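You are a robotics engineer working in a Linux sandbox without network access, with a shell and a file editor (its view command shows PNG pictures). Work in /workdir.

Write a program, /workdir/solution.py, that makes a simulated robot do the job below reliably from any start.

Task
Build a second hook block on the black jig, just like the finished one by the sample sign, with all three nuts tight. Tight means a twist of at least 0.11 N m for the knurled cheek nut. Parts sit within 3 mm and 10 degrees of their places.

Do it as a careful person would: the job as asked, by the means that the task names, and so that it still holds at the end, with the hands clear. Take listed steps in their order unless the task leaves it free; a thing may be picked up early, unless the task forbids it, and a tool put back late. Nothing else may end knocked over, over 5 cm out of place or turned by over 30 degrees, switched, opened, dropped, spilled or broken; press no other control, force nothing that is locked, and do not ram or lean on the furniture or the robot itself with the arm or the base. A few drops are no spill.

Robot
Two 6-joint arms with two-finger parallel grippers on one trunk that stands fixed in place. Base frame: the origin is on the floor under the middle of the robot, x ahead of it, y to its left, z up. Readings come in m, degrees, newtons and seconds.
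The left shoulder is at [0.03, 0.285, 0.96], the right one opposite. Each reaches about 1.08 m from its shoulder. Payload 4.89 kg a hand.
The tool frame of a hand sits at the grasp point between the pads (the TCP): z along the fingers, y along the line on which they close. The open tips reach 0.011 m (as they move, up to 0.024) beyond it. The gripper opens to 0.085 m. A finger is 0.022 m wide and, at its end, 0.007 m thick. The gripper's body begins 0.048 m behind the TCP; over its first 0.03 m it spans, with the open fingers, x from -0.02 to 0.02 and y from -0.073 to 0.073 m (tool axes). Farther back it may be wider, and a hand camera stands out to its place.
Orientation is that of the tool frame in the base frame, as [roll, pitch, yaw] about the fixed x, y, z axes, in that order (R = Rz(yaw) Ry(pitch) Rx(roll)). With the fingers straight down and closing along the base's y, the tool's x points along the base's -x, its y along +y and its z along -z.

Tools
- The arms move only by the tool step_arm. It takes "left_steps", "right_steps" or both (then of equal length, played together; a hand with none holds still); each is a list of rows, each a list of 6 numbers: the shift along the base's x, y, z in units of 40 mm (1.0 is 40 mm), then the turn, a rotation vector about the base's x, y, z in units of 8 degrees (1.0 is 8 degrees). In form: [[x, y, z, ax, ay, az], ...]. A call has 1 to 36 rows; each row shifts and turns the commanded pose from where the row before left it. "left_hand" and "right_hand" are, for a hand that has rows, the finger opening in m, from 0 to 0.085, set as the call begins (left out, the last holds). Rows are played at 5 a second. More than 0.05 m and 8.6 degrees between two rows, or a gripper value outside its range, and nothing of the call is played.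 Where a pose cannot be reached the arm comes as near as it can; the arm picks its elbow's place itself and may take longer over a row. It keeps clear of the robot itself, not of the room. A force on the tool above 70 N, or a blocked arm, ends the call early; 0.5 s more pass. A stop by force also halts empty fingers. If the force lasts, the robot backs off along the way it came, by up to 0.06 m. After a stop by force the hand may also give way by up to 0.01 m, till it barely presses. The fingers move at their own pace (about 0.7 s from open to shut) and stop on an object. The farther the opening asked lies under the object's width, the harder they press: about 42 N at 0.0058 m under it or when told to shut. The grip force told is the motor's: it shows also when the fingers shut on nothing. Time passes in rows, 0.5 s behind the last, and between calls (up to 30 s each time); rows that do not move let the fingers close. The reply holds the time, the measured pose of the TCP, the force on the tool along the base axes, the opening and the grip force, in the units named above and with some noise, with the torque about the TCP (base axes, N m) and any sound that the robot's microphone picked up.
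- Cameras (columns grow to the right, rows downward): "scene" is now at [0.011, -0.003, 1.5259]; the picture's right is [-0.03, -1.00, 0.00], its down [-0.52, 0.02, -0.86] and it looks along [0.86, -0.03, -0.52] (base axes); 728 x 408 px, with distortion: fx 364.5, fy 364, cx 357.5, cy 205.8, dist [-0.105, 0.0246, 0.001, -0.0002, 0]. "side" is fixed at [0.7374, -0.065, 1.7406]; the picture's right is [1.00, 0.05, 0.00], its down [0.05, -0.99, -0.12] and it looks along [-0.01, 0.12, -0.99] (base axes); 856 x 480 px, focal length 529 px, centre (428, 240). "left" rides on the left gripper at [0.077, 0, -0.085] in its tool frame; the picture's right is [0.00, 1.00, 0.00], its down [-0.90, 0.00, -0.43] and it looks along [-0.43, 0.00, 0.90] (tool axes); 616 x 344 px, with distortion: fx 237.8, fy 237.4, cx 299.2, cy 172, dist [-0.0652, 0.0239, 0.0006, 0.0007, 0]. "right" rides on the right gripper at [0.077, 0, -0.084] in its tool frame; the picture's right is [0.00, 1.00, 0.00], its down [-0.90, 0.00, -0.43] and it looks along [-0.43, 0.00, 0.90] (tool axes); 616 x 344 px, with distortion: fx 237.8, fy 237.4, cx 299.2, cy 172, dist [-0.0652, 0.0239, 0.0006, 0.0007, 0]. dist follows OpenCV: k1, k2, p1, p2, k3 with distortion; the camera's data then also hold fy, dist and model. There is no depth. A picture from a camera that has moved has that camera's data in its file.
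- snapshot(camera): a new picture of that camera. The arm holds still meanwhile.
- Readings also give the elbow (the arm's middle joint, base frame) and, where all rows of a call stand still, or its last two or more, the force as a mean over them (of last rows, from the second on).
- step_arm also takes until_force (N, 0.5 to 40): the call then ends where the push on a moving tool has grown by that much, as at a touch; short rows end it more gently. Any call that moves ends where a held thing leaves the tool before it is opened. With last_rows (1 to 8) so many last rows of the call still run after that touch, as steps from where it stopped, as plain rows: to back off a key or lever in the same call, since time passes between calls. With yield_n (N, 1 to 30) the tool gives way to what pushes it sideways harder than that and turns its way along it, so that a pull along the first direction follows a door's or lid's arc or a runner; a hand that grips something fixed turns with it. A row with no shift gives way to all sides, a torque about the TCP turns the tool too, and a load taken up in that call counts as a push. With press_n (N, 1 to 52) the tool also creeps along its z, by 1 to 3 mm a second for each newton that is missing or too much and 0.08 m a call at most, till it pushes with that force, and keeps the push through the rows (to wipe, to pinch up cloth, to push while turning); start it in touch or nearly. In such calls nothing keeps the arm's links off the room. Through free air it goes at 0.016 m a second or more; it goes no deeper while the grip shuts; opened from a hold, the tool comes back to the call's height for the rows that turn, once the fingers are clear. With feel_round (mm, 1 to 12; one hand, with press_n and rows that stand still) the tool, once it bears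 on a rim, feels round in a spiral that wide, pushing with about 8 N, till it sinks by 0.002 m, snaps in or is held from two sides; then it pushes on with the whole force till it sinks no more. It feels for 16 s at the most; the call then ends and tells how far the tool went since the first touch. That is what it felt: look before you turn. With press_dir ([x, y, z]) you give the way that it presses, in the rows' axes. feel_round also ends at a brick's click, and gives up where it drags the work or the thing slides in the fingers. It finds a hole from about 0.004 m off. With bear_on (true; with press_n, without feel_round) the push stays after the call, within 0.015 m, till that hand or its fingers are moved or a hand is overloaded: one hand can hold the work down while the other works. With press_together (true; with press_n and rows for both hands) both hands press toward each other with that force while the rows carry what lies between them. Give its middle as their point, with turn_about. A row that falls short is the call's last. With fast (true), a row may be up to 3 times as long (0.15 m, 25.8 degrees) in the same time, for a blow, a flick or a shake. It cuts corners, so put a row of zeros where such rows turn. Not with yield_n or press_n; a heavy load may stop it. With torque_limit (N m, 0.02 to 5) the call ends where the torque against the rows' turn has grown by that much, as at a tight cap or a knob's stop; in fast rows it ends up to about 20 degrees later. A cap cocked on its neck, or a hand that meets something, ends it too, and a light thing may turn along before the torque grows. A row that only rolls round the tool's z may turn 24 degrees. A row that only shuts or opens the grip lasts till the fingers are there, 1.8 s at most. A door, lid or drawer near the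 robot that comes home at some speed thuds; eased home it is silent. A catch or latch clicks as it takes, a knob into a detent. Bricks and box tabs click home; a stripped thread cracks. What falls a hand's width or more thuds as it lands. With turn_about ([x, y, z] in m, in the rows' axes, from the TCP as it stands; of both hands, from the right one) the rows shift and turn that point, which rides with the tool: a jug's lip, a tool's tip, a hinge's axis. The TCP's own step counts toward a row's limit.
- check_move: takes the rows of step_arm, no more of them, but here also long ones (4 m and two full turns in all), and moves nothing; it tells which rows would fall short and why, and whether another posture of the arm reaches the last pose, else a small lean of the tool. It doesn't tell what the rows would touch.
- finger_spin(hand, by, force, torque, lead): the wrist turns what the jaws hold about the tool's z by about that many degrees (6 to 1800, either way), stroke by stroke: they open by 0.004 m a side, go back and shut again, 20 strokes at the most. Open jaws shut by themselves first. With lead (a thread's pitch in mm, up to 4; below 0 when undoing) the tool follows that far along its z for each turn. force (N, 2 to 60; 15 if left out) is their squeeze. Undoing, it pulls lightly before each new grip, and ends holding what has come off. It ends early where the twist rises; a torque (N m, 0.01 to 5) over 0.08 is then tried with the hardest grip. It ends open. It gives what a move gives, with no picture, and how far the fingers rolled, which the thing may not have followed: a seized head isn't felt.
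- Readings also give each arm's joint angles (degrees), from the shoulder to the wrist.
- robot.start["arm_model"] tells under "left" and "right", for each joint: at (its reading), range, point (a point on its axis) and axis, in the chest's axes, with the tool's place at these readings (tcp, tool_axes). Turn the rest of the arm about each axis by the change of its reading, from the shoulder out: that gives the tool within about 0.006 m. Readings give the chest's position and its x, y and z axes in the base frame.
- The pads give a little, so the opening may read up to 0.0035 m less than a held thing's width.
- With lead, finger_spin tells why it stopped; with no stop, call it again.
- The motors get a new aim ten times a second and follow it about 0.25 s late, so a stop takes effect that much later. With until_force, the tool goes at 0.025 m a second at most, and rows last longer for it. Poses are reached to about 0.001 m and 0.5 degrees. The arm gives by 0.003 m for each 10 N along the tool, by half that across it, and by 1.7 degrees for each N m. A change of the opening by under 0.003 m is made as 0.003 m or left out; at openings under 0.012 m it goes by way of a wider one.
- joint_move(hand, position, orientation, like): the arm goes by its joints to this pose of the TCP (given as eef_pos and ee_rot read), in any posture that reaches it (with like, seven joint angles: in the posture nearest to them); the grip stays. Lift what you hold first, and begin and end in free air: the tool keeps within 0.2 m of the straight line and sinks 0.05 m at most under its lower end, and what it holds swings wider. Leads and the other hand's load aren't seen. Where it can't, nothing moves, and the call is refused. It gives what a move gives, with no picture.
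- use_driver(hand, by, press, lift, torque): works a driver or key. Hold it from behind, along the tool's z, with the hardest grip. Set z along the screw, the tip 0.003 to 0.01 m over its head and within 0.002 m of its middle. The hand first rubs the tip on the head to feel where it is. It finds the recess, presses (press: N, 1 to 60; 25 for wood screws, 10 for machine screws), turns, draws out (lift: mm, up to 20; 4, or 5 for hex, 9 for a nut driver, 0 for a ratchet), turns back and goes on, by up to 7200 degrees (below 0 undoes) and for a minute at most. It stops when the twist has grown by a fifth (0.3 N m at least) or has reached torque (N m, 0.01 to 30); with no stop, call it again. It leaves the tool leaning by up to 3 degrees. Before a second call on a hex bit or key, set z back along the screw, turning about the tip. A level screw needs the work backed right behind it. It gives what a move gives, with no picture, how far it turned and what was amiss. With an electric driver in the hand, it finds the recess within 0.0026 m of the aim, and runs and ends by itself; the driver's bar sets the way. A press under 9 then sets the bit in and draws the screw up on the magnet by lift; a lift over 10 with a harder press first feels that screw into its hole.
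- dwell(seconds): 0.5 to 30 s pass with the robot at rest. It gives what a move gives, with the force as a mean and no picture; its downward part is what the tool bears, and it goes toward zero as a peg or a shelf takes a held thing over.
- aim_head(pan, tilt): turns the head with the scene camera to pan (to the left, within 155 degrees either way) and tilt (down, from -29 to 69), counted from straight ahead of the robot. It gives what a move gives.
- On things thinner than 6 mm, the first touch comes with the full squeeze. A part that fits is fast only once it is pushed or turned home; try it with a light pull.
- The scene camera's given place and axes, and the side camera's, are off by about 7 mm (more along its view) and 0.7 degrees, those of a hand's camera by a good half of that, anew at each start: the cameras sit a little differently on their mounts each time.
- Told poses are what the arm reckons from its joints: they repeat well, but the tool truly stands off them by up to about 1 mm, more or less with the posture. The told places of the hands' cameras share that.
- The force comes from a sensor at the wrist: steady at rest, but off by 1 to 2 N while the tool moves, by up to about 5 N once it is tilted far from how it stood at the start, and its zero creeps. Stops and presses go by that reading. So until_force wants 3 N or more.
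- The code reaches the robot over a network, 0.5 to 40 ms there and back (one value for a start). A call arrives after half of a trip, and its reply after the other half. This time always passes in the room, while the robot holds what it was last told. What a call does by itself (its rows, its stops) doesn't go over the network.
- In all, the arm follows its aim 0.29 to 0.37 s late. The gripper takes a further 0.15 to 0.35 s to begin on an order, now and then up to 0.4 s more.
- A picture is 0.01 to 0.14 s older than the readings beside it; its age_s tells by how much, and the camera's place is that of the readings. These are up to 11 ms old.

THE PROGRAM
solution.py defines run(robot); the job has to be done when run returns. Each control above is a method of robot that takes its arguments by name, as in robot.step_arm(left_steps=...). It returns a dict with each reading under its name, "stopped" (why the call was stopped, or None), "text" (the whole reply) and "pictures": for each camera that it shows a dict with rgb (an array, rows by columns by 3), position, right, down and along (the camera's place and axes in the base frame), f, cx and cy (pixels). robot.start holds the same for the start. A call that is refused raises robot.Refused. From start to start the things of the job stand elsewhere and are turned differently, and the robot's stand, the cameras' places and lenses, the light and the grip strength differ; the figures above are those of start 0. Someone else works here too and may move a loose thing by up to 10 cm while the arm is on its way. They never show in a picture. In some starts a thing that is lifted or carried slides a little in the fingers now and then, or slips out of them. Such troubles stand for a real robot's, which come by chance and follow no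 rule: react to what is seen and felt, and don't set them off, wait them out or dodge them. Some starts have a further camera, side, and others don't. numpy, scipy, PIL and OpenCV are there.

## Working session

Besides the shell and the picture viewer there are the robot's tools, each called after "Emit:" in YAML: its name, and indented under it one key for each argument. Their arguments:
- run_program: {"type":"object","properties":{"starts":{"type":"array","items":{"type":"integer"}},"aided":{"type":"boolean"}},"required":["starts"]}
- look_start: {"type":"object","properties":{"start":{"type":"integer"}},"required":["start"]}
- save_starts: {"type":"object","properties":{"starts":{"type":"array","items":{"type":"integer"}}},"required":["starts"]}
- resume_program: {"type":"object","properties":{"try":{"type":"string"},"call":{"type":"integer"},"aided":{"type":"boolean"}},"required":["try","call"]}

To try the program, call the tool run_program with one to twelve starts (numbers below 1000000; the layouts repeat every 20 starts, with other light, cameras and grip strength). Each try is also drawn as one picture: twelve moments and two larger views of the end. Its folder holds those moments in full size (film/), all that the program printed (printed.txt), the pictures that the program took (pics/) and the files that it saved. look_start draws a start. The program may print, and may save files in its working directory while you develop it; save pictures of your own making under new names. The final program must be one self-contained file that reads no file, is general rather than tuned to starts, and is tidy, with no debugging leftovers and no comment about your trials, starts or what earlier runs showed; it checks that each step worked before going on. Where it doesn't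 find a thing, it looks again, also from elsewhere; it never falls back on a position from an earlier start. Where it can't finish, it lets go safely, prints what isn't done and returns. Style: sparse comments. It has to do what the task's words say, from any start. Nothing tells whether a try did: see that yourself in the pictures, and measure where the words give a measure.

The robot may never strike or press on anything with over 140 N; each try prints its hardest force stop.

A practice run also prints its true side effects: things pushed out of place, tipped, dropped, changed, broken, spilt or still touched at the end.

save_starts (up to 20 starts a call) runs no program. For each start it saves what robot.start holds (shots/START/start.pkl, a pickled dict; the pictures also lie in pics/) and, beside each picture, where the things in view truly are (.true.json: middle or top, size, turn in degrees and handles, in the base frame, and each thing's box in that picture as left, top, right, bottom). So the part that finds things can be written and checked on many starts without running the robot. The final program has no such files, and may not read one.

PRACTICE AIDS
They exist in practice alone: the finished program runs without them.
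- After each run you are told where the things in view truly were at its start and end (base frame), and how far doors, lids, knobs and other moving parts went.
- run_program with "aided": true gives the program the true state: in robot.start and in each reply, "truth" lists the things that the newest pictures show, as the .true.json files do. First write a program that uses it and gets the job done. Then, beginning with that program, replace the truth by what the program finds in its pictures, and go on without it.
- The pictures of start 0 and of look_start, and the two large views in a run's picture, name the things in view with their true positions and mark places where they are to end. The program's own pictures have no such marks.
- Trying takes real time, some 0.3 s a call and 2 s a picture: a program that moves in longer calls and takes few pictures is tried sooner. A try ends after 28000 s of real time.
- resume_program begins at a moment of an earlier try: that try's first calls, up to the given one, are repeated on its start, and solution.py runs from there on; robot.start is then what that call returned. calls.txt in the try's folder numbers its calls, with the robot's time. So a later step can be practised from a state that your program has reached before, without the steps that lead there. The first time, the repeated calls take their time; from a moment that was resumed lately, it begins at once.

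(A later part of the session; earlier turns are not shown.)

```bash
cd /workdir; ls; ls dev; wc -l dev/*.py solution.py; ls runs | tail -30
```

```text
dev
pics
runs
shots
solution.py
start0
view
base.py
build.sh
calls.py
cfg.py
ex1.py
ex2.py
ex3.py
ex4.py
ex5.py
exdrop.py
exflat.py
exjig.py
extip.py
geo.py
lg.py
mkresume.py
mont.py
off.py
old
p1_head.py
p2_shapes.py
p3_vision.py
p4_arm.py
p5_plan.py
p6_job.py
presses.py
puts.py
rec.py
replay.py
resume.py
tight.py
    38 dev/base.py
     8 dev/calls.py
     1 dev/cfg.py
    32 dev/ex1.py
    41 dev/ex2.py
    65 dev/ex3.py
    17 dev/ex4.py
    22 dev/ex5.py
    23 dev/exdrop.py
    30 dev/exflat.py
    17 dev/exjig.py
    36 dev/extip.py
    23 dev/geo.py
    26 dev/lg.py
    20 dev/mkresume.py
    15 dev/mont.py
    45 dev/off.py
    57 dev/p1_head.py
   132 dev/p2_shapes.py
   309 dev/p3_vision.py
   196 dev/p4_arm.py
   129 dev/p5_plan.py
   792 dev/p6_job.py
    17 dev/presses.py
    14 dev/puts.py
    27 dev/rec.py
    20 dev/replay.py
    10 dev/resume.py
    17 dev/tight.py
  1643 solution.py
  3822 total
019_start76
019_start77
019_start79
019_start80
019_start81
020_start76
021_start76
022_start76
023_start76
024_start76
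025_start100
025_start101
025_start102
025_start103
025_start105
025_start107
025_start109
025_start110
025_start111
025_start112
025_start113
025_start121
026_start107
027_start13
027_start2
027_start3
027_start9
028_start13
028_start4
028_start6
```

```bash
cd /workdir/dev; cat p6_job.py | sed -n 1,420p
```

```text
# ---------------------------------------------------------------- the job

ATTEMPTS = 10
OVERVIEWS = ((700, 0), (560, 0), (820, -200), (820, 200), (600, -300), (600, 300))
TOURS = ((0, 0, 115), (45, 25, 130), (-45, -25, 130))
CARRYING = 18.0  # a row's length with a part in the fingers
SEATED = 1.5  # a nut no higher than this over its seat may already bear on the cheek
# A nut's twist in N m: it bears on the cheek; the least accepted; aimed at in a grip; aimed at under a press.
SNUG, ENOUGH, FIRM, TIGHT = 0.07, 0.125, 0.16, 0.21


class Thing:
    """A loose part; raised is its height over the bench, tilt the pitch and roll of one that is not level."""

    def __init__(self, kind, pose, raised, tilt, blocked):
        self.kind, self.pose = kind, np.array(pose, float)
        self.raised, self.tilt, self.blocked = raised, np.array(tilt), blocked

    @property
    def is_low(self):
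        """So low an edge is only caught by the corners of leaning fingers that stand on the bench."""
        return self.raised + self.kind.grip < -1

    def penalty(self, yaw):
        """Grips near one at which the fingers met something are avoided."""
        handle = point_on(self.pose, self.kind.handle)
        return sum(30 * np.cos(np.radians(yaw - other)) ** 2
                   for place, other in self.blocked if apart(place, handle) < 10)


class Hold:
    """A part in the fingers, and the place it was taken from."""

    def __init__(self, arm, kind, pose, lean):
        self.arm, self.kind, self.origin, self.lean = arm, kind, pose.copy(), lean
        self.offset = (pose[:3] - arm.tcp) @ arm.axes
        self.twist = pose[3] - arm.yaw
        self.seen = self.offset

    def pose(self):
        return np.r_[self.arm.tcp + self.arm.axes @ self.offset, self.arm.yaw + self.twist]

    def hand_at(self, pose, up=0.0):
        """TCP, yaw and lean that bring the part to up over pose."""
        yaw = pose[3] - self.twist
        return pose[:3] + up * UP - tool_axes(yaw, self.lean) @ self.offset, yaw, self.lean


class Tightening:
    """A hand's work on the nut whose seat is at centre."""

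    def __init__(self, stroke, centre):
        self.arm, self.lean, self.first, self.last = stroke
        self.centre, self.yaws, self.idle = centre, np.linspace(self.last, self.first, 3), []
        for yaw in self.yaws:
            self.arm.move(self.on_top(yaw) + 13 * UP, yaw, self.lean, stride=20, opening=12)
            self.idle.append(self.arm.twist(centre, 5))
        dbg('idle', np.array(self.idle) * 10)

    def on_top(self, yaw):
        height = NUT_HEIGHT + finger_drop(12, self.lean)
        return self.centre + height * UP + corner_offset(self.lean) * heading(yaw)

    def twist(self):
        idle = np.interp(self.arm.yaw, self.yaws, self.idle)
        twist = self.arm.twist(self.centre) - idle
        return self.arm.twist(self.centre, 3) - idle if twist > ENOUGH - 0.01 else twist

    def touch(self):
        """Sets the finger tips on the nut; gives its height over its seat."""
        arm, tcp = self.arm, self.on_top(self.first) + 9 * UP
        arm.move(tcp + 4 * UP, self.first, self.lean, stride=20, opening=12)
        arm.move(tcp, self.first, self.lean, stride=4, until_force=5)
        arm.home_in(tcp, self.first, self.lean)
        arm.sink(14, 4, 1)
        dbg('nut top', arm.lowest - self.centre[2] - NUT_HEIGHT, arm.tcp - tcp, arm.reading('wrist_force'))
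        return arm.lowest - self.centre[2] - NUT_HEIGHT

    def press(self):
        """Turns the nut by the tips that bear on it, which twists harder than a grip; gives the last twist."""
        arm, felt = self.arm, [0.0]
        with suppress(Slipped):
            for force in range(24, 41, 2):
                way = arm.axes[:, 2] - UP
                arm.orbit(-7.5, corner_offset(self.lean), press_n=force,
                          press_dir=(way / np.linalg.norm(way)).tolist())
                felt.append(self.twist())
                dbg('press', felt[-1] * 10, arm.reading('wrist_force'), arm.tcp - self.on_top(arm.yaw))
                if felt[-1] > TIGHT or arm.yaw < self.last + 7 or apart(arm.tcp, self.on_top(arm.yaw)) > 5.5:
                    break
        arm.lift_off(self.on_top(self.first)[2] + 5)
        return felt[-1]

    def spin(self, gap):
        """Runs the nut down between the fingers till they slip on it; gives the twist reached."""
        arm, radius, felt = self.arm, overhang(self.lean), [0.0]
        tcp = gripping(NUT, np.r_[self.centre, 0], self.first, self.lean) + 1.2 * UP
        free = 360 * max(gap - SEATED, 0) / PITCH

        def turning():
            return felt[-1] < FIRM and sum(twist > SNUG for twist in felt) < 20 and free > -1200

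        arm.move(tcp + 20 * UP, self.first, self.lean, opening=NUT.width + 8)
        arm.move(tcp, self.first, self.lean, stride=4, until_force=5)
        while turning():
            arm.orbit(self.first - arm.yaw, radius)
            arm.home_in(tcp, self.first, self.lean)
            arm.jaws(NUT.width - 8)
            if not arm.holds(NUT):
                raise Trouble("the nut is not between the fingers")
            while turning() and arm.yaw > self.last + 4:
                step = min(max(free, 5 if max(felt[-3:]) > SNUG else 12), arm.yaw - self.last)
                arm.orbit(-step, radius)
                free -= step
                felt.append(self.twist())
                dbg('spin', round(step), felt[-1] * 10, arm.width, arm.reading('grip_force'), arm.reading('wrist_force'), arm.tcp - tcp)
            arm.jaws(NUT.width + 8)
        arm.move(arm.tcp + 20 * UP)
        return max(felt[-20:])


class Job:
    def __init__(self, robot):
        self.rig = Rig(robot)
        self.jig = self.site = self.sample = self.rest = self.active = self.hold = self.offered = None
        self.loose, self.done, self.first_views = [], [], []
        self.known, self.tried, self.blocked, self.touches = [], [], [], []
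        self.tight, self.counted, self.surveys, self.stale, self.relaid = set(), set(), 0, True, False

    # ------------------------------------------------------------ what is where

    @property
    def bench(self):
        return self.jig[2] - JIG_HEIGHT

    @property
    def safe_height(self):
        return self.jig[2] + PIN_TIP + 10

    def seat_pose(self, seat):
        return np.r_[point_on(self.jig, seat.along, up=seat.height), self.jig[3]]

    def things(self, kind):
        return [thing for thing in self.loose if thing.kind is kind]

    def wanted(self, kind):
        return sum(seat.kind is kind and seat not in self.done for seat in SEATS)

    def blocks(self, without=None):
        blocks = placed_blocks(JIG_BLOCKS, self.jig)
        for known, pose in ((SAMPLE.blocks, self.sample), (REST_BLOCKS, self.rest)):
            if pose is not None:
                blocks += placed_blocks(known, pose)
        for seat in self.done:
            blocks += placed_blocks(seat.kind.blocks, self.seat_pose(seat))
        for thing in self.loose:
            if thing is not without:
                blocks += placed_blocks(thing.kind.blocks, thing.pose)
        return blocks

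    def free_spots(self, margin, blocks):
        """Places on the bench, amid the things seen so far, that have margin of room round them."""
        hull = cv2.convexHull(np.float32([self.jig[:2], self.sample[:2], *self.known]))
        spots = [np.r_[point_on(self.jig, along, across, -JIG_HEIGHT), 0]
                 for along in range(-250, 251, 20) for across in range(-160, 41, 20)]
        spots = [spot for spot in spots if room_at(spot, blocks) > margin
                 and cv2.pointPolygonTest(hull, (float(spot[0]), float(spot[1])), True) > 0]
        if not spots:
            raise Trouble("no free spot of the bench was seen")
        return spots

    def handy_spots(self, margin, blocks):
        """The free spots, those that both arms reach best first."""
        return sorted(self.free_spots(margin, blocks), key=lambda spot: max(apart(spot, arm.foot) for arm in self.rig.arms))

    def outline(self):
        """The jig's edges as seen from above, with the parts that are on it."""
        lines = JIG.lines
        for seat in self.done:
            cover = placed_blocks(seat.kind.blocks, np.array([seat.along, 0, seat.height, 0]))
            lines = np.vstack([lines[gaps(lines, cover) >= 0],
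                               shifted(seat.kind.shape, seat.along, seat.height).lines])
        return shape([lines])

    def screens(self, over=0.0):
        """Drums for the parts on the jig that stand higher than over and hide what is behind them."""
        drums = [(seat.along + along + x, 0, radius + 0.5, seat.height + (7 if radius > 12 and top > 8 else 0),
                  seat.height + top) for seat in self.done for along, length, _, radius, top in seat.kind.blocks
                 for x in np.linspace(-length, length, int(length / 4) + 1)]
        return np.array([drum for drum in drums if drum[4] > over]).reshape(-1, 5)

    # ------------------------------------------------------------ getting about

    def rise(self, arm):
        if self.jig is not None and arm.lowest < self.safe_height - 6:
            arm.move(arm.tcp + (self.safe_height - arm.lowest) * UP, stride=20)

    def park(self, arm):
        self.rise(arm)
        arm.move(np.array([430.0, 380 * arm.side, 1020]), 180, 0)

    def travel(self, arm, tcp, yaw, lean, opening=None):
        if self.active is not arm:
            self.park(self.rig.left if arm is self.rig.right else self.rig.right)
            self.active = arm
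        self.rise(arm)
        arm.move(arm.drawn_in(tcp, yaw, lean), yaw, lean, CARRYING if self.hold else 40, opening=opening)

    def nearest_arm(self, point):
        return min(self.rig.arms, key=lambda arm: apart(arm.foot, point))

    def look_down(self, arm, point, height, yaw, lean=0, opening=None, back=70.0):
        """A picture from over point, with the TCP at that height and the fingers out of the way."""
        slant = np.radians(lean)
        back = (back - (height - point[2]) * np.sin(slant)) / np.cos(slant)
        self.travel(arm, np.r_[point[:2], height] - back * heading(yaw), yaw, lean, opening)
        return arm.look()

    def look_from(self, point, turn, opening=85):
        arm = self.nearest_arm(point)
        self.jig[2] = arm.bench + JIG_HEIGHT
        return self.look_down(arm, point, self.jig[2] + 75, arm.swing(point) + 180 + turn, 0, opening, 50)

    # ------------------------------------------------------------ finding

    def find_jig(self):
        model = self.outline()
        height, doubt = (775.0, 50) if self.sample is None else (self.jig[2], 0)
        for spot in OVERVIEWS:
            arm = self.nearest_arm(spot)
            self.travel(arm, np.r_[spot, 1020.0], 180, 0, opening=85)
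            view = arm.look()
            if self.sample is not None:
                view.mask(placed(SAMPLE_SHAPE.lines, self.sample))
            rough = best_of(matches(view, model, view.ahead(z), 330, np.arange(0, 360, 4.0), 2.5)[0]
                            for z in around(height, doubt, 25))
            sight = (rough.pose[:3] - view.eye) / (rough.pose[2] - view.eye[2])
            match = best_of(matches(view, model, rough.pose[:3] + up * sight, 8, around(rough.pose[3], 4), 1.2)[0]
                            for up in around(0, 0.72 * doubt, 6))
            dbg('find_jig', rough.pose, rough.support, match.pose, match.support)
            if match.support > 0.48:
                self.jig = match.pose
                return
        raise Trouble("the jig was not found")

    def calibrate(self, arm):
        """Looks at the bare jig from several sides to learn how the hand's camera really sits."""
        views, poses = [], []
        for turn, lean, ahead in ((0, 15, 10), (-70, 0, 20), (0, 0, 60), (70, 0, 20), (0, 0, 0)):
            yaw = arm.swing(self.jig) + 180 + turn
            self.travel(arm, self.jig[:3] - ahead * heading(yaw) + 80 * UP, yaw, lean, opening=85)
            arm.mount = np.zeros(6)
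            view = arm.look()
            rough = best_of(matches(view, JIG, self.jig + (0, 0, dz, 0), 25, around(self.jig[3], 3), 1.0)[0]
                            for dz in around(0, 15, 5))
            found = fit([view], JIG, rough.pose, (0, 1, 2, 3), (4, 3, 2, 1.25))
            dbg('cal', rough.pose, rough.support, found.pose, found.support)
            if found.support > 0.5:
                views.append(view)
                poses.append(found.pose)
        if len(views) < 4 or np.ptp(poses, axis=0)[:2].max() > 20:
            raise Trouble("the jig is not where it was seen")
        arm.mount, self.jig = fit_mount(views, poses)
        arm.bench, arm.sightings = self.bench, (views, poses)
        dbg('seen mount', arm.name, arm.mount, self.jig)

    def prepare(self):
        self.find_jig()
        for arm in self.rig.arms:
            if arm.bench is None:
                self.calibrate(arm)

    def feel_bench(self, arm):
        """Touches a free spot of the bench, which settles the camera's place along the fingers."""
        if self.stale:
            self.survey()
        spot = min(self.free_spots(36, self.blocks()), key=lambda spot: (
            any(apart(spot, touch) <= 30 for touch in self.touches),
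            apart(spot, self.jig) + 10 * max(0, arm.posture(spot[:3] + 90 * UP, 180)[0] - 770)))
        yaw, tcp = arm.swing(spot) + 180, np.r_[spot[:2], arm.bench + finger_reach(20)]
        self.travel(arm, tcp + (self.safe_height - self.bench) * UP, yaw, 0, opening=20)
        arm.move(tcp + 7 * UP, stride=5, until_force=5)
        touched = arm.sink(16, 3, 1)
        known = abs(arm.lowest - arm.bench) < 2 or any(abs(arm.lowest - touch[2]) < 1 for touch in self.touches)
        self.touches.append(np.r_[spot[:2], arm.lowest])
        if not (touched and known):
            raise Trouble("the bench was not felt where it was seen")
        arm.bench = arm.lowest
        mount, jig = fit_mount(*arm.sightings, arm.bench + JIG_HEIGHT)
        for view in self.first_views:
            if view.mount is arm.mount:
                view.remount(mount)
        arm.mount, self.jig[2] = mount, jig[2]
        dbg('mount', arm.name, arm.mount, jig, 'at', spot)
        self.rise(arm)

    def see_jig(self, view):
        """Takes the jig's exact place from a close view; tells whether it was there."""
        closed = any(seat.kind is CHEEK for seat in self.done)
        screens = self.screens(STACK + PLATE if closed else 0)
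        rough = matches(view, self.outline(), self.jig, 12, around(self.jig[3], 4), 0.8)[0]
        found = fit([view], CLOSED_BLOCK if closed else JIG, rough.pose, (0, 1, 3), screens=screens)
        if not closed:
            found = fit([view], BACK_CHEEK, found.pose, (0, 1, 3), (2, 1.25), screens)
        dbg('jig', rough.support, found.pose, found.support)
        if found.support > 0.42:
            self.jig = found.pose
        return found.support > 0.42

    def check_jig(self):
        for turn in (0, 50, -50, 0, 90):
            if self.see_jig(self.look_from(self.jig, turn)):
                return
            if turn:
                self.find_jig()
        raise Trouble("the jig can't be made out")

    def tour(self, shift, turn, height):
        """Pictures of the bench round the place where the jig first stood."""
        if self.site is None:
            self.site = self.jig.copy()
        spots = [point_on(self.site, along + shift, across + shift / 2)
                 for along, across in ((280, -120), (280, 0), (95, 0), (95, -120),
                                       (-95, -120), (-95, 0), (-280, 0), (-280, -120))]
        views = {}
        for index, spot in sorted(enumerate(spots), key=lambda pair: self.nearest_arm(pair[1]) is not self.active):
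            arm = self.nearest_arm(spot)
            views[index] = self.look_down(arm, spot, self.site[2] + height, self.site[3] - 90 + turn, 0, 85, 27)
        return [views[index] for index in sorted(views)]

    def survey(self):
        """Looks over the bench, from other spots each time, and lists the loose parts."""
        views = self.tour(*TOURS[self.surveys % len(TOURS)])
        if not self.surveys:
            self.first_views = views
        self.surveys += 1
        self.loose, self.stale = [], False
        samples = search(views, SAMPLE, self.bench)
        if samples and best_of(samples).support > 0.55:
            self.sample = best_of(samples).pose
        if self.sample is None:
            self.stale = True
            raise Trouble("the sample was not found")
        if self.wanted(CHEEK):
            self.list_cheek(views)
        for kind in SMALL_PARTS:
            self.list_parts(views, kind, [None])
        for kind in SMALL_PARTS:
            if kind.name in self.counted:
                self.list_parts(views, kind, self.floors())

    def floors(self):
        """The flat things on which a fallen part may lie."""
        cheeks = [thing.pose for thing in self.things(CHEEK)] + [self.seat_pose(CHEEK_SEAT)] * (CHEEK_SEAT in self.done)
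        return placed_blocks([(0, 80, 32, 0, 0)], self.jig) + [placed_blocks(CHEEK.blocks, pose)[0] for pose in cheeks]

    def list_parts(self, views, kind, floors):
        """Lists the parts of a kind that lie upright on these floors; None stands for the bench."""
        if len(self.things(kind)) == self.wanted(kind):
            return
        found = [Fit(pose, support - self.doubt(pose)) for floor in floors
                 for pose, support in search(views, kind, floor[-1] if floor else self.bench)
                 if not floor or room_at(pose, [floor]) <= 0]
        for pose, support in sorted(found, key=lambda each: -each.support):
            if support < (0.6 if kind.is_round else 0.55):
                return
            higher = [block for block in self.blocks() if block[-1] > pose[2] + 0.5]
            if room_at(pose, higher) > 3 and not self.is_lookalike(kind, pose, support):
                dbg('seen', kind.name, pose, support)
                self.note(kind, pose)
            if len(self.things(kind)) == self.wanted(kind):
                return self.counted.add(kind.name)

    def is_lookalike(self, kind, pose, support):
        """Whether a match was already there when all parts of its kind were seen elsewhere."""
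        return (kind.name in self.counted and all(apart(pose, place) > 12 for place in self.known)
                and any(fit([view], kind.shape, pose, freedom(kind)).support > support - 0.17
                        for view in nearest_views(self.first_views, kind.shape, pose)))

    def list_cheek(self, views):
        """The front cheek lies level on its rest or, if it has fallen, anyhow."""
        found = [each for up in (REST_HEIGHT, 0) for each in search(views, CHEEK, self.bench + up)
                 if min(apart(each.pose, self.jig), apart(each.pose, self.sample)) > 30]
        fits = [fit_tilted(view, CHEEK_SHAPE, each.pose)
                for each in found for view in nearest_views(views, CHEEK_SHAPE, each.pose)[:2]]
        if not fits or best_of(fits).support < 0.65:
            return
        best, level = best_of(fits), best_of(found)
        pose = np.median([each.pose for each in fits if each.support > best.support - 0.08
                          and (abs(each.pose - best.pose) < 6).all()], axis=0)
        dbg('seen front cheek', level.pose, level.support, pose, best.support)
        slack = 5, 5, 9 if self.rest is None else 2.5, 5, 2.2, 4.5
        if level.support > 0.55 and (abs(pose - np.r_[level.pose, 0, 0]) < slack).all():
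            thing = self.note(CHEEK, level.pose)
            if thing.raised > REST_HEIGHT / 2 and self.rest is None:
                self.rest = level.pose.copy()
        else:
            self.note(CHEEK, pose[:4], pose[4:])

    def doubt(self, pose):
        """What counts against a match at a place where the hand has already gone for a part."""
        return 0.12 * any(apart(pose, place) < 5 for place in self.tried)

    def note(self, kind, pose, tilt=(0.0, 0.0)):
        self.loose.append(Thing(kind, pose, pose[2] - self.bench, tilt, self.blocked))
        self.known.append(pose[:2].copy())
        return self.loose[-1]

    def is_seated(self, seat, view=None):
        """Whether a part of the seat's kind is seen on it, in that view or from other sides."""
        kind = seat.kind
        for turn in (0, 60, -60):
            pose = self.seat_pose(seat)
            seen = view if view and not turn else self.look_from(pose, turn)
            poses = [pose + (0, 0, up, 0) for up in ((0, 5) if kind is NUT else (0,))]
            if kind is HOOK:
                poses = [pose + (0, 0, 0, yaw) for yaw in around(0, 30, 6)]
            found = best_of(fit([seen], kind.shape, start, freedom(kind)) for start in poses)
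            dbg('seated?', seat.name, turn, found.pose - pose, found.support, seen.shows(kind, found.pose))
            if found.support > 0.4 and apart(found.pose, pose) < 3 and seen.shows(kind, found.pose):
```

```bash
cd /workdir/dev; cat p6_job.py | sed -n 421,792p
```

```text
                return True
        return False

    # ------------------------------------------------------------ carrying

    def pick(self, thing, grasp):
        arm, yaw, lean = grasp
        kind, free = thing.kind, freedom(thing.kind)
        thing.pose[2] = arm.bench + thing.raised
        self.tried.append(thing.pose[:2].copy())
        lift = self.safe_height - thing.pose[2]
        middle = point_on(thing.pose, BOWL / 2 if kind is HOOK else 0)
        height = gripping(kind, thing.pose, yaw, lean)[2] + lift
        view = self.look_down(arm, middle, height, yaw, lean, kind.width + 2 * FINGER_PLAY,
                              70 if kind.is_round else 60)
        rough = matches(view, kind.shape, thing.pose, 14, around(thing.pose[3], 0 if kind.is_round else 8, 2), 0.7)[0]
        found = fit([view], kind.shape, rough.pose, free)
        dbg('found', kind.name, rough.support, found.pose, found.support, 'eye', (view.eye - found.pose[:3]) @ arm.axes)
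        if found.support < (0.38 if view.shows(kind, found.pose) else 0.65):
            raise Trouble(f"the {kind.name} is not where it was seen")
        yaw += wrap(found.pose[3] - thing.pose[3])
        pose = thing.pose = found.pose

        tcp = gripping(kind, pose, yaw, lean)
        tcp[2] = max(tcp[2], arm.bench + finger_drop(kind.width, lean) + 0.3)
        arm.move(tcp + lift * UP, yaw, lean)
        self.blocked.append((point_on(pose, kind.handle), yaw))
        arm.move(tcp + 4 * UP, yaw, lean, stride=5, until_force=5)
        arm.home_in(tcp + 4 * UP, yaw, lean)
        close = fit([arm.look()], kind.shape, pose, free)
        dbg('close', (close.pose - pose)[:3] @ arm.axes, close.support)
        if close.support < 0.33 or apart(close.pose, pose) > 4:
            self.blocked.pop()
            raise Trouble(f"the {kind.name} has been moved")
        high = thing.raised + kind.grip > 10
        touched = arm.sink(4 if high else 16, 3, 1)
        felt = arm.lowest - arm.bench
        dbg('touch', arm.lowest, arm.bench)
        # A sheave's rim or a raised part can be taken with a finger standing on something flat.
        if not (high or touched and -3 < felt < (9 if kind in (TEAL, CREAM) else max(3, thing.raised + kind.grip + 1))):
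            raise Trouble("the bench was not felt where it was seen")
        self.blocked.pop()
        if not thing.is_low:
            arm.move(np.r_[arm.tcp[:2], max(tcp[2] + felt * (felt < 2), arm.tcp[2] + 0.7)])

        arm.jaws(kind.width - 8)
        self.hold = Hold(arm, kind, pose, lean)
        view = arm.look()
        held = fit_tilted(view, kind.shape, pose) if thing.tilt.any() else fit([view], kind.shape, pose, free)
        dbg('gripped', arm.width, arm.reading('grip_force'), 'top', (pose[:3] - arm.tcp) @ arm.axes, 'held', (held.pose[:3] - arm.tcp) @ arm.axes, held.pose[3] - pose[3], held.support)
        if not arm.holds(kind) or held.support < 0.3:
            raise Trouble(f"the {kind.name} is not gripped well")
        # The jaws centre the part across them; along them the view from above is the better one.
        across = arm.axes[:, 1]
        centred = held.pose[:3] if kind is CHEEK else (held.pose[:3] + arm.tcp) / 2
        pose = np.r_[pose[:3] + across * (across @ (centred - pose[:3])), held.pose[3]]
        self.hold = Hold(arm, kind, pose, lean)
        self.hold.seen = (held.pose[:3] - arm.tcp) @ arm.axes
        self.loose.remove(thing)
        arm.move(*self.hold.hand_at(pose, lift), stride=15)

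    def set_down(self, pose):
        hold, arm = self.hold, self.hold.arm
        if apart(hold.pose(), pose) > 3:
            arm.move(arm.tcp + max(0, self.safe_height - hold.pose()[2]) * UP, stride=15)
            arm.move(*hold.hand_at(pose, self.safe_height - pose[2]), stride=CARRYING)
        arm.move(*hold.hand_at(pose, min(20, hold.pose()[2] - pose[2])), stride=15)
        arm.sink(24, 3)
        self.let_go()

    def let_go(self):
        arm, self.hold = self.hold.arm, None
        arm.jaws(arm.width + 9)
        self.rise(arm)

    def stage(self, thing):
        """Brings a part that can't go straight to its seat to a free spot between the arms, or to its rest."""
        kind, blocks = thing.kind, self.blocks(thing)
        # The rest may have been shifted, so it gets only every other turn.
        to_rest = self.relaid = kind is CHEEK and self.rest is not None and not self.relaid
        if to_rest:
            self.rest[2] = self.bench + REST_HEIGHT
            goals = [np.r_[point_on(self.rest, along), self.rest[3]] for along in (3, 10, -4, 17, -10)]
        else:
            goals = self.handy_spots(min(extent(kind.shape) + 20, 72), blocks)[:3]
        ways = []
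        for grip in [fallen_cheek(thing.tilt, handle) for handle in range(-42, 43, 7)] if kind is CHEEK else [kind]:
            thing.kind = grip
            plan = best_transfer(self.rig.arms, thing, goals, not to_rest, blocks, self.safe_height)
            ways += [(plan.cost + abs(grip.handle) / 5, plan, grip)] if plan else []
        if not ways:
            raise Trouble(f"the {kind.name} is out of reach")
        _, plan, thing.kind = min(ways, key=lambda way: way[0])
        dbg('stage', plan.cost, plan.grasp.arm.name, plan.grasp[1:], plan.goal, thing.kind.handle, thing.kind.width, thing.kind.grip)
        self.pick(thing, plan.grasp)
        self.set_down(plan.goal)
        return self.note(kind, plan.goal)

    def find_tipped(self, kind):
        """Looks for a round part on its side where the bench has changed since the first look."""
        views, lies, places = self.tour(*TOURS[0]), LIES[kind.name], []
        for place, change in changes(self.first_views, views, np.r_[self.site[:2], self.bench + 8]):
            nearest = nearest_views(views, kind.shape, np.r_[place, 0])
            if nearest and room_at(place, self.blocks()) > 3:
                pose, support = best_of(fit_tipped(nearest, lie, place - 8 * UP) for lie in lies)
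                places.append(Fit(pose, support + 1.5 * change - self.doubt(pose)))
                dbg('candidate', pose, support, change)
        for place, _ in sorted(places, key=lambda each: -each.support)[:3]:
            close = [self.look_from(place, turn) for turn in (-70, 70, 0)]
            dbg('close look', place)
            found, lie = max(((fit_tipped(close, lie, np.r_[place[:2], self.bench]), lie) for lie in lies),
                             key=lambda pair: pair[0].support)
            if found.support > 0.42:
                return found.pose, lie
        raise Trouble(f"the {kind.name} was not found")

    def move_wheel(self, kind, grasp, pose, goal, lean, lift):
        """Takes a tipped wheel at pose and sets it down at goal with the hand at that lean."""
        arm, yaw, first = grasp
        tcp = cradling(kind, pose, yaw, first)
        dbg('tipped', arm.name, yaw, first, lean, kind.width, kind.grip, goal)
        self.travel(arm, tcp + (self.safe_height - self.bench) * UP, yaw, first, kind.width + 2 * FINGER_PLAY)
        arm.move(tcp + 4 * UP, yaw, first, stride=4, until_force=5)
        arm.home_in(tcp + 4 * UP, yaw, first)
        if arm.sink(4, 3, 1):
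            arm.move(arm.tcp + UP)
        arm.jaws(kind.width - 8)
        dbg('cradled', arm.width, arm.lowest - arm.bench, arm.tcp - tcp); arm.look()  # dbg
        if not arm.holds(kind):
            raise Trouble(f"the {kind.name} is not gripped well")
        arm.move(tcp + lift * UP, stride=15)
        tcp = cradling(kind, goal, yaw, lean)
        for up in sorted({lift, 10}, reverse=True):
            arm.move(tcp + up * UP, yaw, lean, stride=CARRYING)
        arm.sink(30, 3, 1)
        dbg('leaned', arm.width, arm.lowest - arm.bench); arm.look()  # dbg
        arm.jaws(kind.width + 9)
        self.rise(arm)

    def right(self, kind, pose, lie):
        """Leans a tipped wheel over till it falls flat; one that is hemmed in is first brought out by its faces."""
        dbg('=== right', kind.name, pose)
        self.tried.append(pose[:2].copy())
        arms, blocks, lift = self.rig.arms, self.blocks(), self.safe_height - self.bench
        across = kind._replace(grip=-kind.width / 5)
        way = best_righting(arms, across, pose, blocks, lift)
        if not way and lie.tilt == 90:
            goal = np.r_[self.handy_spots(40, blocks)[0][:2], pose[2:]]
            grips = [kind._replace(width=2 * lie.shape.drums[0, 4], grip=grip) for grip in (across.grip, kind.width / 4)]
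            if retrieval := best_retrieval(arms, grips, pose, goal, blocks, lift):
                grasp, faces = retrieval
                self.move_wheel(faces, grasp, pose, goal, grasp.lean, lift)
                pose, way = goal, best_righting(arms, across, goal, blocks, lift)
        if not way:
            raise Trouble(f"the {kind.name} is out of reach")
        self.move_wheel(across, way[0], pose, pose, way[1], 10)

    def check_hold(self, view):
        """Makes sure that the part has not slid in the fingers, and blanks it out of the view."""
        hold, arm, kind = self.hold, self.hold.arm, self.hold.kind
        held = fit([view], kind.shape, hold.pose(), freedom(kind))
        slide = np.linalg.norm((held.pose[:3] - arm.tcp) @ arm.axes - hold.seen)
        turn = held.pose[3] - hold.pose()[3]
        dbg('held', arm.width, (held.pose[:3] - arm.tcp) @ arm.axes - hold.seen, turn, held.support)
        if not arm.holds(kind) or held.support < 0.33 or slide > 2 or abs(turn) > 5:
            raise Trouble(f"the {kind.name} has slid in the fingers")
        hold.twist += turn
        lines = kind.shape.lines[:, :3] * (1.1, 1.1, 1)
        view.mask(placed(np.vstack([lines, lines * (1, 1, 0)]), held.pose))

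    def put(self, seat, yaw):
        """Lowers the held part onto its pin; where it stops short, it tries a little aside."""
        hold, arm, kind = self.hold, self.hold.arm, seat.kind
        self.jig[2] = arm.bench + JIG_HEIGHT
        goal = np.r_[self.seat_pose(seat)[:3], yaw]
        tcp, hand_yaw, lean = hold.hand_at(goal, self.safe_height - goal[2])
        aside = 60 * heading(hand_yaw + 90) * (kind is CHEEK)
        aside *= np.sign(aside @ (arm.foot - tcp))
        middle = np.r_[(goal[:2] + self.jig[:2]) / 2, self.jig[2] + STACK]
        view = self.look_down(arm, middle + aside, tcp[2], hand_yaw, lean, back=55)
        self.check_hold(view)
        if not self.see_jig(view):
            raise Trouble("the jig is not where it was seen")
        goal = np.r_[self.seat_pose(seat)[:3], yaw if kind.is_round else self.jig[3]]
        arm.move(*hold.hand_at(goal, self.safe_height - goal[2]), stride=CARRYING)
        # A nut stops on the thread's start; a part well down its pin slides the rest by itself.
        near = 7.3 if kind is NUT else 2.5 if seat.height else 6
        height, self.offered = PIN_TIP + 0.5 - seat.height, seat
        arm.move(*hold.hand_at(goal, height + 2), stride=4, until_force=5)
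        for along, across in ((0, 0), (1, 0), (-1, 0), (0, 1), (0, -1), (2, 0), (-2, 0), (1, 1), (1, -1)):
            aim = goal + np.r_[1.1 * arm.axes[:2, :2] @ (along, across), 0, 0]
            arm.home_in(*hold.hand_at(aim, height + 2))
            dbg('over', along, across, (hold.pose()[:3] - goal[:3]) @ arm.axes, wrap(hold.pose()[3] - goal[3]))
            arm.sink(height + 4, 4, 1 if height < 15 else 2)
            height = hold.pose()[2] - goal[2]
            if near < height < PIN_TIP - 4 - seat.height:
                dbg('firm from', height, arm.reading('wrist_force'))
                arm.sink(height + 3, 10, 1)
                height = hold.pose()[2] - goal[2]
            dbg('sunk', height, (hold.pose()[:3] - goal[:3]) @ arm.axes, arm.reading('wrist_force'))
            if height < near:
                break
            arm.move(arm.tcp + 2 * UP)
        else:
            raise Trouble(f"the {seat.name} does not go onto its pin")
        if seat.height == 0:
            arm.move(arm.tcp + 1.5 * UP)
        self.let_go()

    def install(self, seat):
        kind = seat.kind
        if self.stale or not self.things(kind):
            self.survey()
            if seat is self.offered and len(self.things(kind)) < self.wanted(kind) and self.is_seated(seat):
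                return self.done.append(seat)
        if not self.things(kind) and kind.is_round:
            self.right(kind, *self.find_tipped(kind))
            self.survey()
        if not self.things(kind):
            raise Trouble(f"the {kind.name} was not found")

        def plan_for(thing):
            return best_transfer(self.rig.arms, thing, [self.seat_pose(seat)], kind.is_round,
                                 self.blocks(thing), self.safe_height), thing

        # A part that has fallen onto something goes first, as it may be in the way.
        plan, thing = min(map(plan_for, self.things(kind)),
                          key=lambda pair: pair[0].cost - 10 * pair[1].raised if pair[0] else np.inf)
        far = apart(thing.pose, self.nearest_arm(thing.pose).foot) > 900
        if not plan or thing.tilt.any() or far and abs(plan.grasp.lean) > 24:
            plan, thing = plan_for(self.stage(thing))
        if not plan:
            raise Trouble(f"the {seat.name}'s place is out of reach")
        dbg('=== plan', seat.name, plan.cost, plan.grasp.arm.name, plan.grasp[1:], plan.goal[3] - thing.pose[3])
        self.pick(thing, plan.grasp)
        self.put(seat, plan.goal[3])
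        if not self.is_seated(seat, plan.grasp.arm.look()):
            raise Trouble(f"the {seat.name} is not on its pin")
        self.done.append(seat)

    # ------------------------------------------------------------ finishing

    def hook_error(self):
        """How far the hook is swung away from the block's axis."""
        for turn in (0, 60, -60):
            view = self.look_from(point_on(self.jig, HOOK_PIN), turn)
            if self.see_jig(view):
                pose = self.seat_pose(HOOK_SEAT)
                rough = matches(view, BOWL_SHAPE, pose, 1, around(pose[3], 60, 2))[0]
                found = fit([view], BOWL_SHAPE, np.r_[pose[:3], rough.pose[3]], (3,))
                dbg('hook', rough.support, found.pose[3] - pose[3], found.support)
                if found.support > 0.35 and view.shows(HOOK, found.pose):
                    return found.pose[3] - pose[3]
        raise Trouble("the hook can't be made out")

    def straighten_hook(self, slack):
        """Closes the fingers loosely on the hook's bowl, which swings it into line until its nut is tight."""
        error = self.hook_error()
        if abs(error) < slack:
            return
        bowl = HOOK._replace(width=30, grip=2)
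        pose = np.r_[point_on(self.jig, HOOK_PIN + BOWL + 1, up=HOOK_SEAT.height), self.jig[3]]
        blocks = placed_blocks(CHEEK.blocks, self.seat_pose(CHEEK_SEAT))
        way = cheapest((pose_cost(arm, bowl, pose, yaw, lean, blocks, self.safe_height) + abs(lean), arm, yaw, lean)
                       for arm, yaw, lean in product(self.rig.arms, hand_yaws(bowl, pose), LEANS))
        if not way:
            raise Trouble("the hook is out of reach")
        arm, yaw, lean = way
        tcp = gripping(bowl, pose, yaw, lean)
        opening = bowl.width + 10 + 2 * BOWL * abs(np.sin(np.radians(error)))
        self.travel(arm, tcp + (self.safe_height - pose[2]) * UP, yaw, lean, opening)
        arm.move(tcp, yaw, lean, stride=5, until_force=5)
        arm.home_in(tcp, yaw, lean)
        arm.jaws(bowl.width + 1)
        arm.jaws(bowl.width + 10)
        if abs(self.hook_error()) > max(slack, 5):
            raise Trouble("the hook is askew")

    def tighten(self, seat):
        """Runs a nut down its thread between the fingers and tightens it under their tips."""
        blocks = [block for block in self.blocks() if apart(block, self.seat_pose(seat)) > 1 or block[5] > 12]
        stroke = best_stroke(self.rig.arms, self.seat_pose(seat), blocks, self.safe_height)
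        if not stroke:
            raise Trouble(f"the {seat.name} is out of reach")
        arm, lean, first, last = stroke
        dbg('=== stroke', seat.name, arm.name, lean, first, last)
        self.jig[2] = arm.bench + JIG_HEIGHT
        view = self.look_down(arm, self.seat_pose(seat), self.jig[2] + 75, (first + last) / 2, lean, 12, 55)
        if not self.see_jig(view):
            raise Trouble("the jig is not where it was seen")
        work = Tightening(stroke, self.seat_pose(seat)[:3])
        for _ in range(4):
            gap = work.touch()
            if gap < -3:
                self.done.remove(seat)
                raise Trouble(f"the {seat.name} is not on its pin")
            if gap > SEATED:
                work.spin(gap)
            elif work.press() > FIRM or work.spin(gap) > ENOUGH:
                dbg('TIGHT', seat.name)
                self.tight.add(seat.name)
                return self.rise(arm)
        raise Trouble(f"the {seat.name} does not get tight")

    def complete(self, seat):
        self.tight.discard(seat.name)
        if seat not in self.done:
            self.install(seat)
        if seat.kind is NUT and SPIN:
            self.tighten(seat)

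    def recover(self):
        """Frees the hand, putting back what it holds, and looks at the jig anew."""
        self.stale = True
        if self.hold and self.hold.arm.holds(self.hold.kind):
            self.set_down(self.hold.origin)
        self.hold = None
        if self.active:
            if self.active.reading("grip_force") > 5:
                self.active.jaws(self.active.width + 9)
            self.rise(self.active)
        if all(arm.bench for arm in self.rig.arms):
            self.check_jig()

    def insist(self, step, *arguments, attempts=ATTEMPTS):
        for attempt in range(attempts):
            try:
                if attempt:
                    self.recover()
                return step(*arguments)
            except Trouble as trouble:
                dbg('!!! TROUBLE', trouble, self.active.tcp, self.active.width)
                print(f'[{_N[0]}]', str(trouble)[:70])  # dbg
                self.active.look()  # dbg
                if attempt == attempts - 1:
                    raise

    def build(self):
        self.insist(self.prepare)
        for arm in self.rig.arms:
            self.insist(self.feel_bench, arm)
        for seat in SEATS + NUT_SEATS[:-1]:
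            if seat in NUT_SEATS[::2] and seat not in self.done:
                with suppress(Trouble):  # the hook is judged at the end
                    self.insist(self.straighten_hook, 3.5, attempts=3)
            self.insist(self.complete, seat)
        self.insist(self.straighten_hook, 7)

    def withdraw(self):
        try:
            if self.hold and self.hold.arm.holds(self.hold.kind):
                self.set_down(self.hold.origin)
        finally:
            if self.active:
                if self.active.reading("grip_force") > 5:
                    self.active.jaws(self.active.width + 9)
                self.park(self.active)


def run(robot):
    job, faults = Job(robot), []
    for step in (job.build, job.withdraw):
        try:
            step()
        except (Trouble, robot.Refused) as trouble:
            faults.append(str(trouble))
    left = [f"{seat.name} not fitted" for seat in SEATS if seat not in job.done]
    left += [f"{seat.name} not tight" for seat in job.done if seat.kind is NUT and seat.name not in job.tight]
    if faults:
        print("Not finished:", "; ".join(faults + left))
    else:
        print("The hook block is built and its three nuts are tight.")
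```

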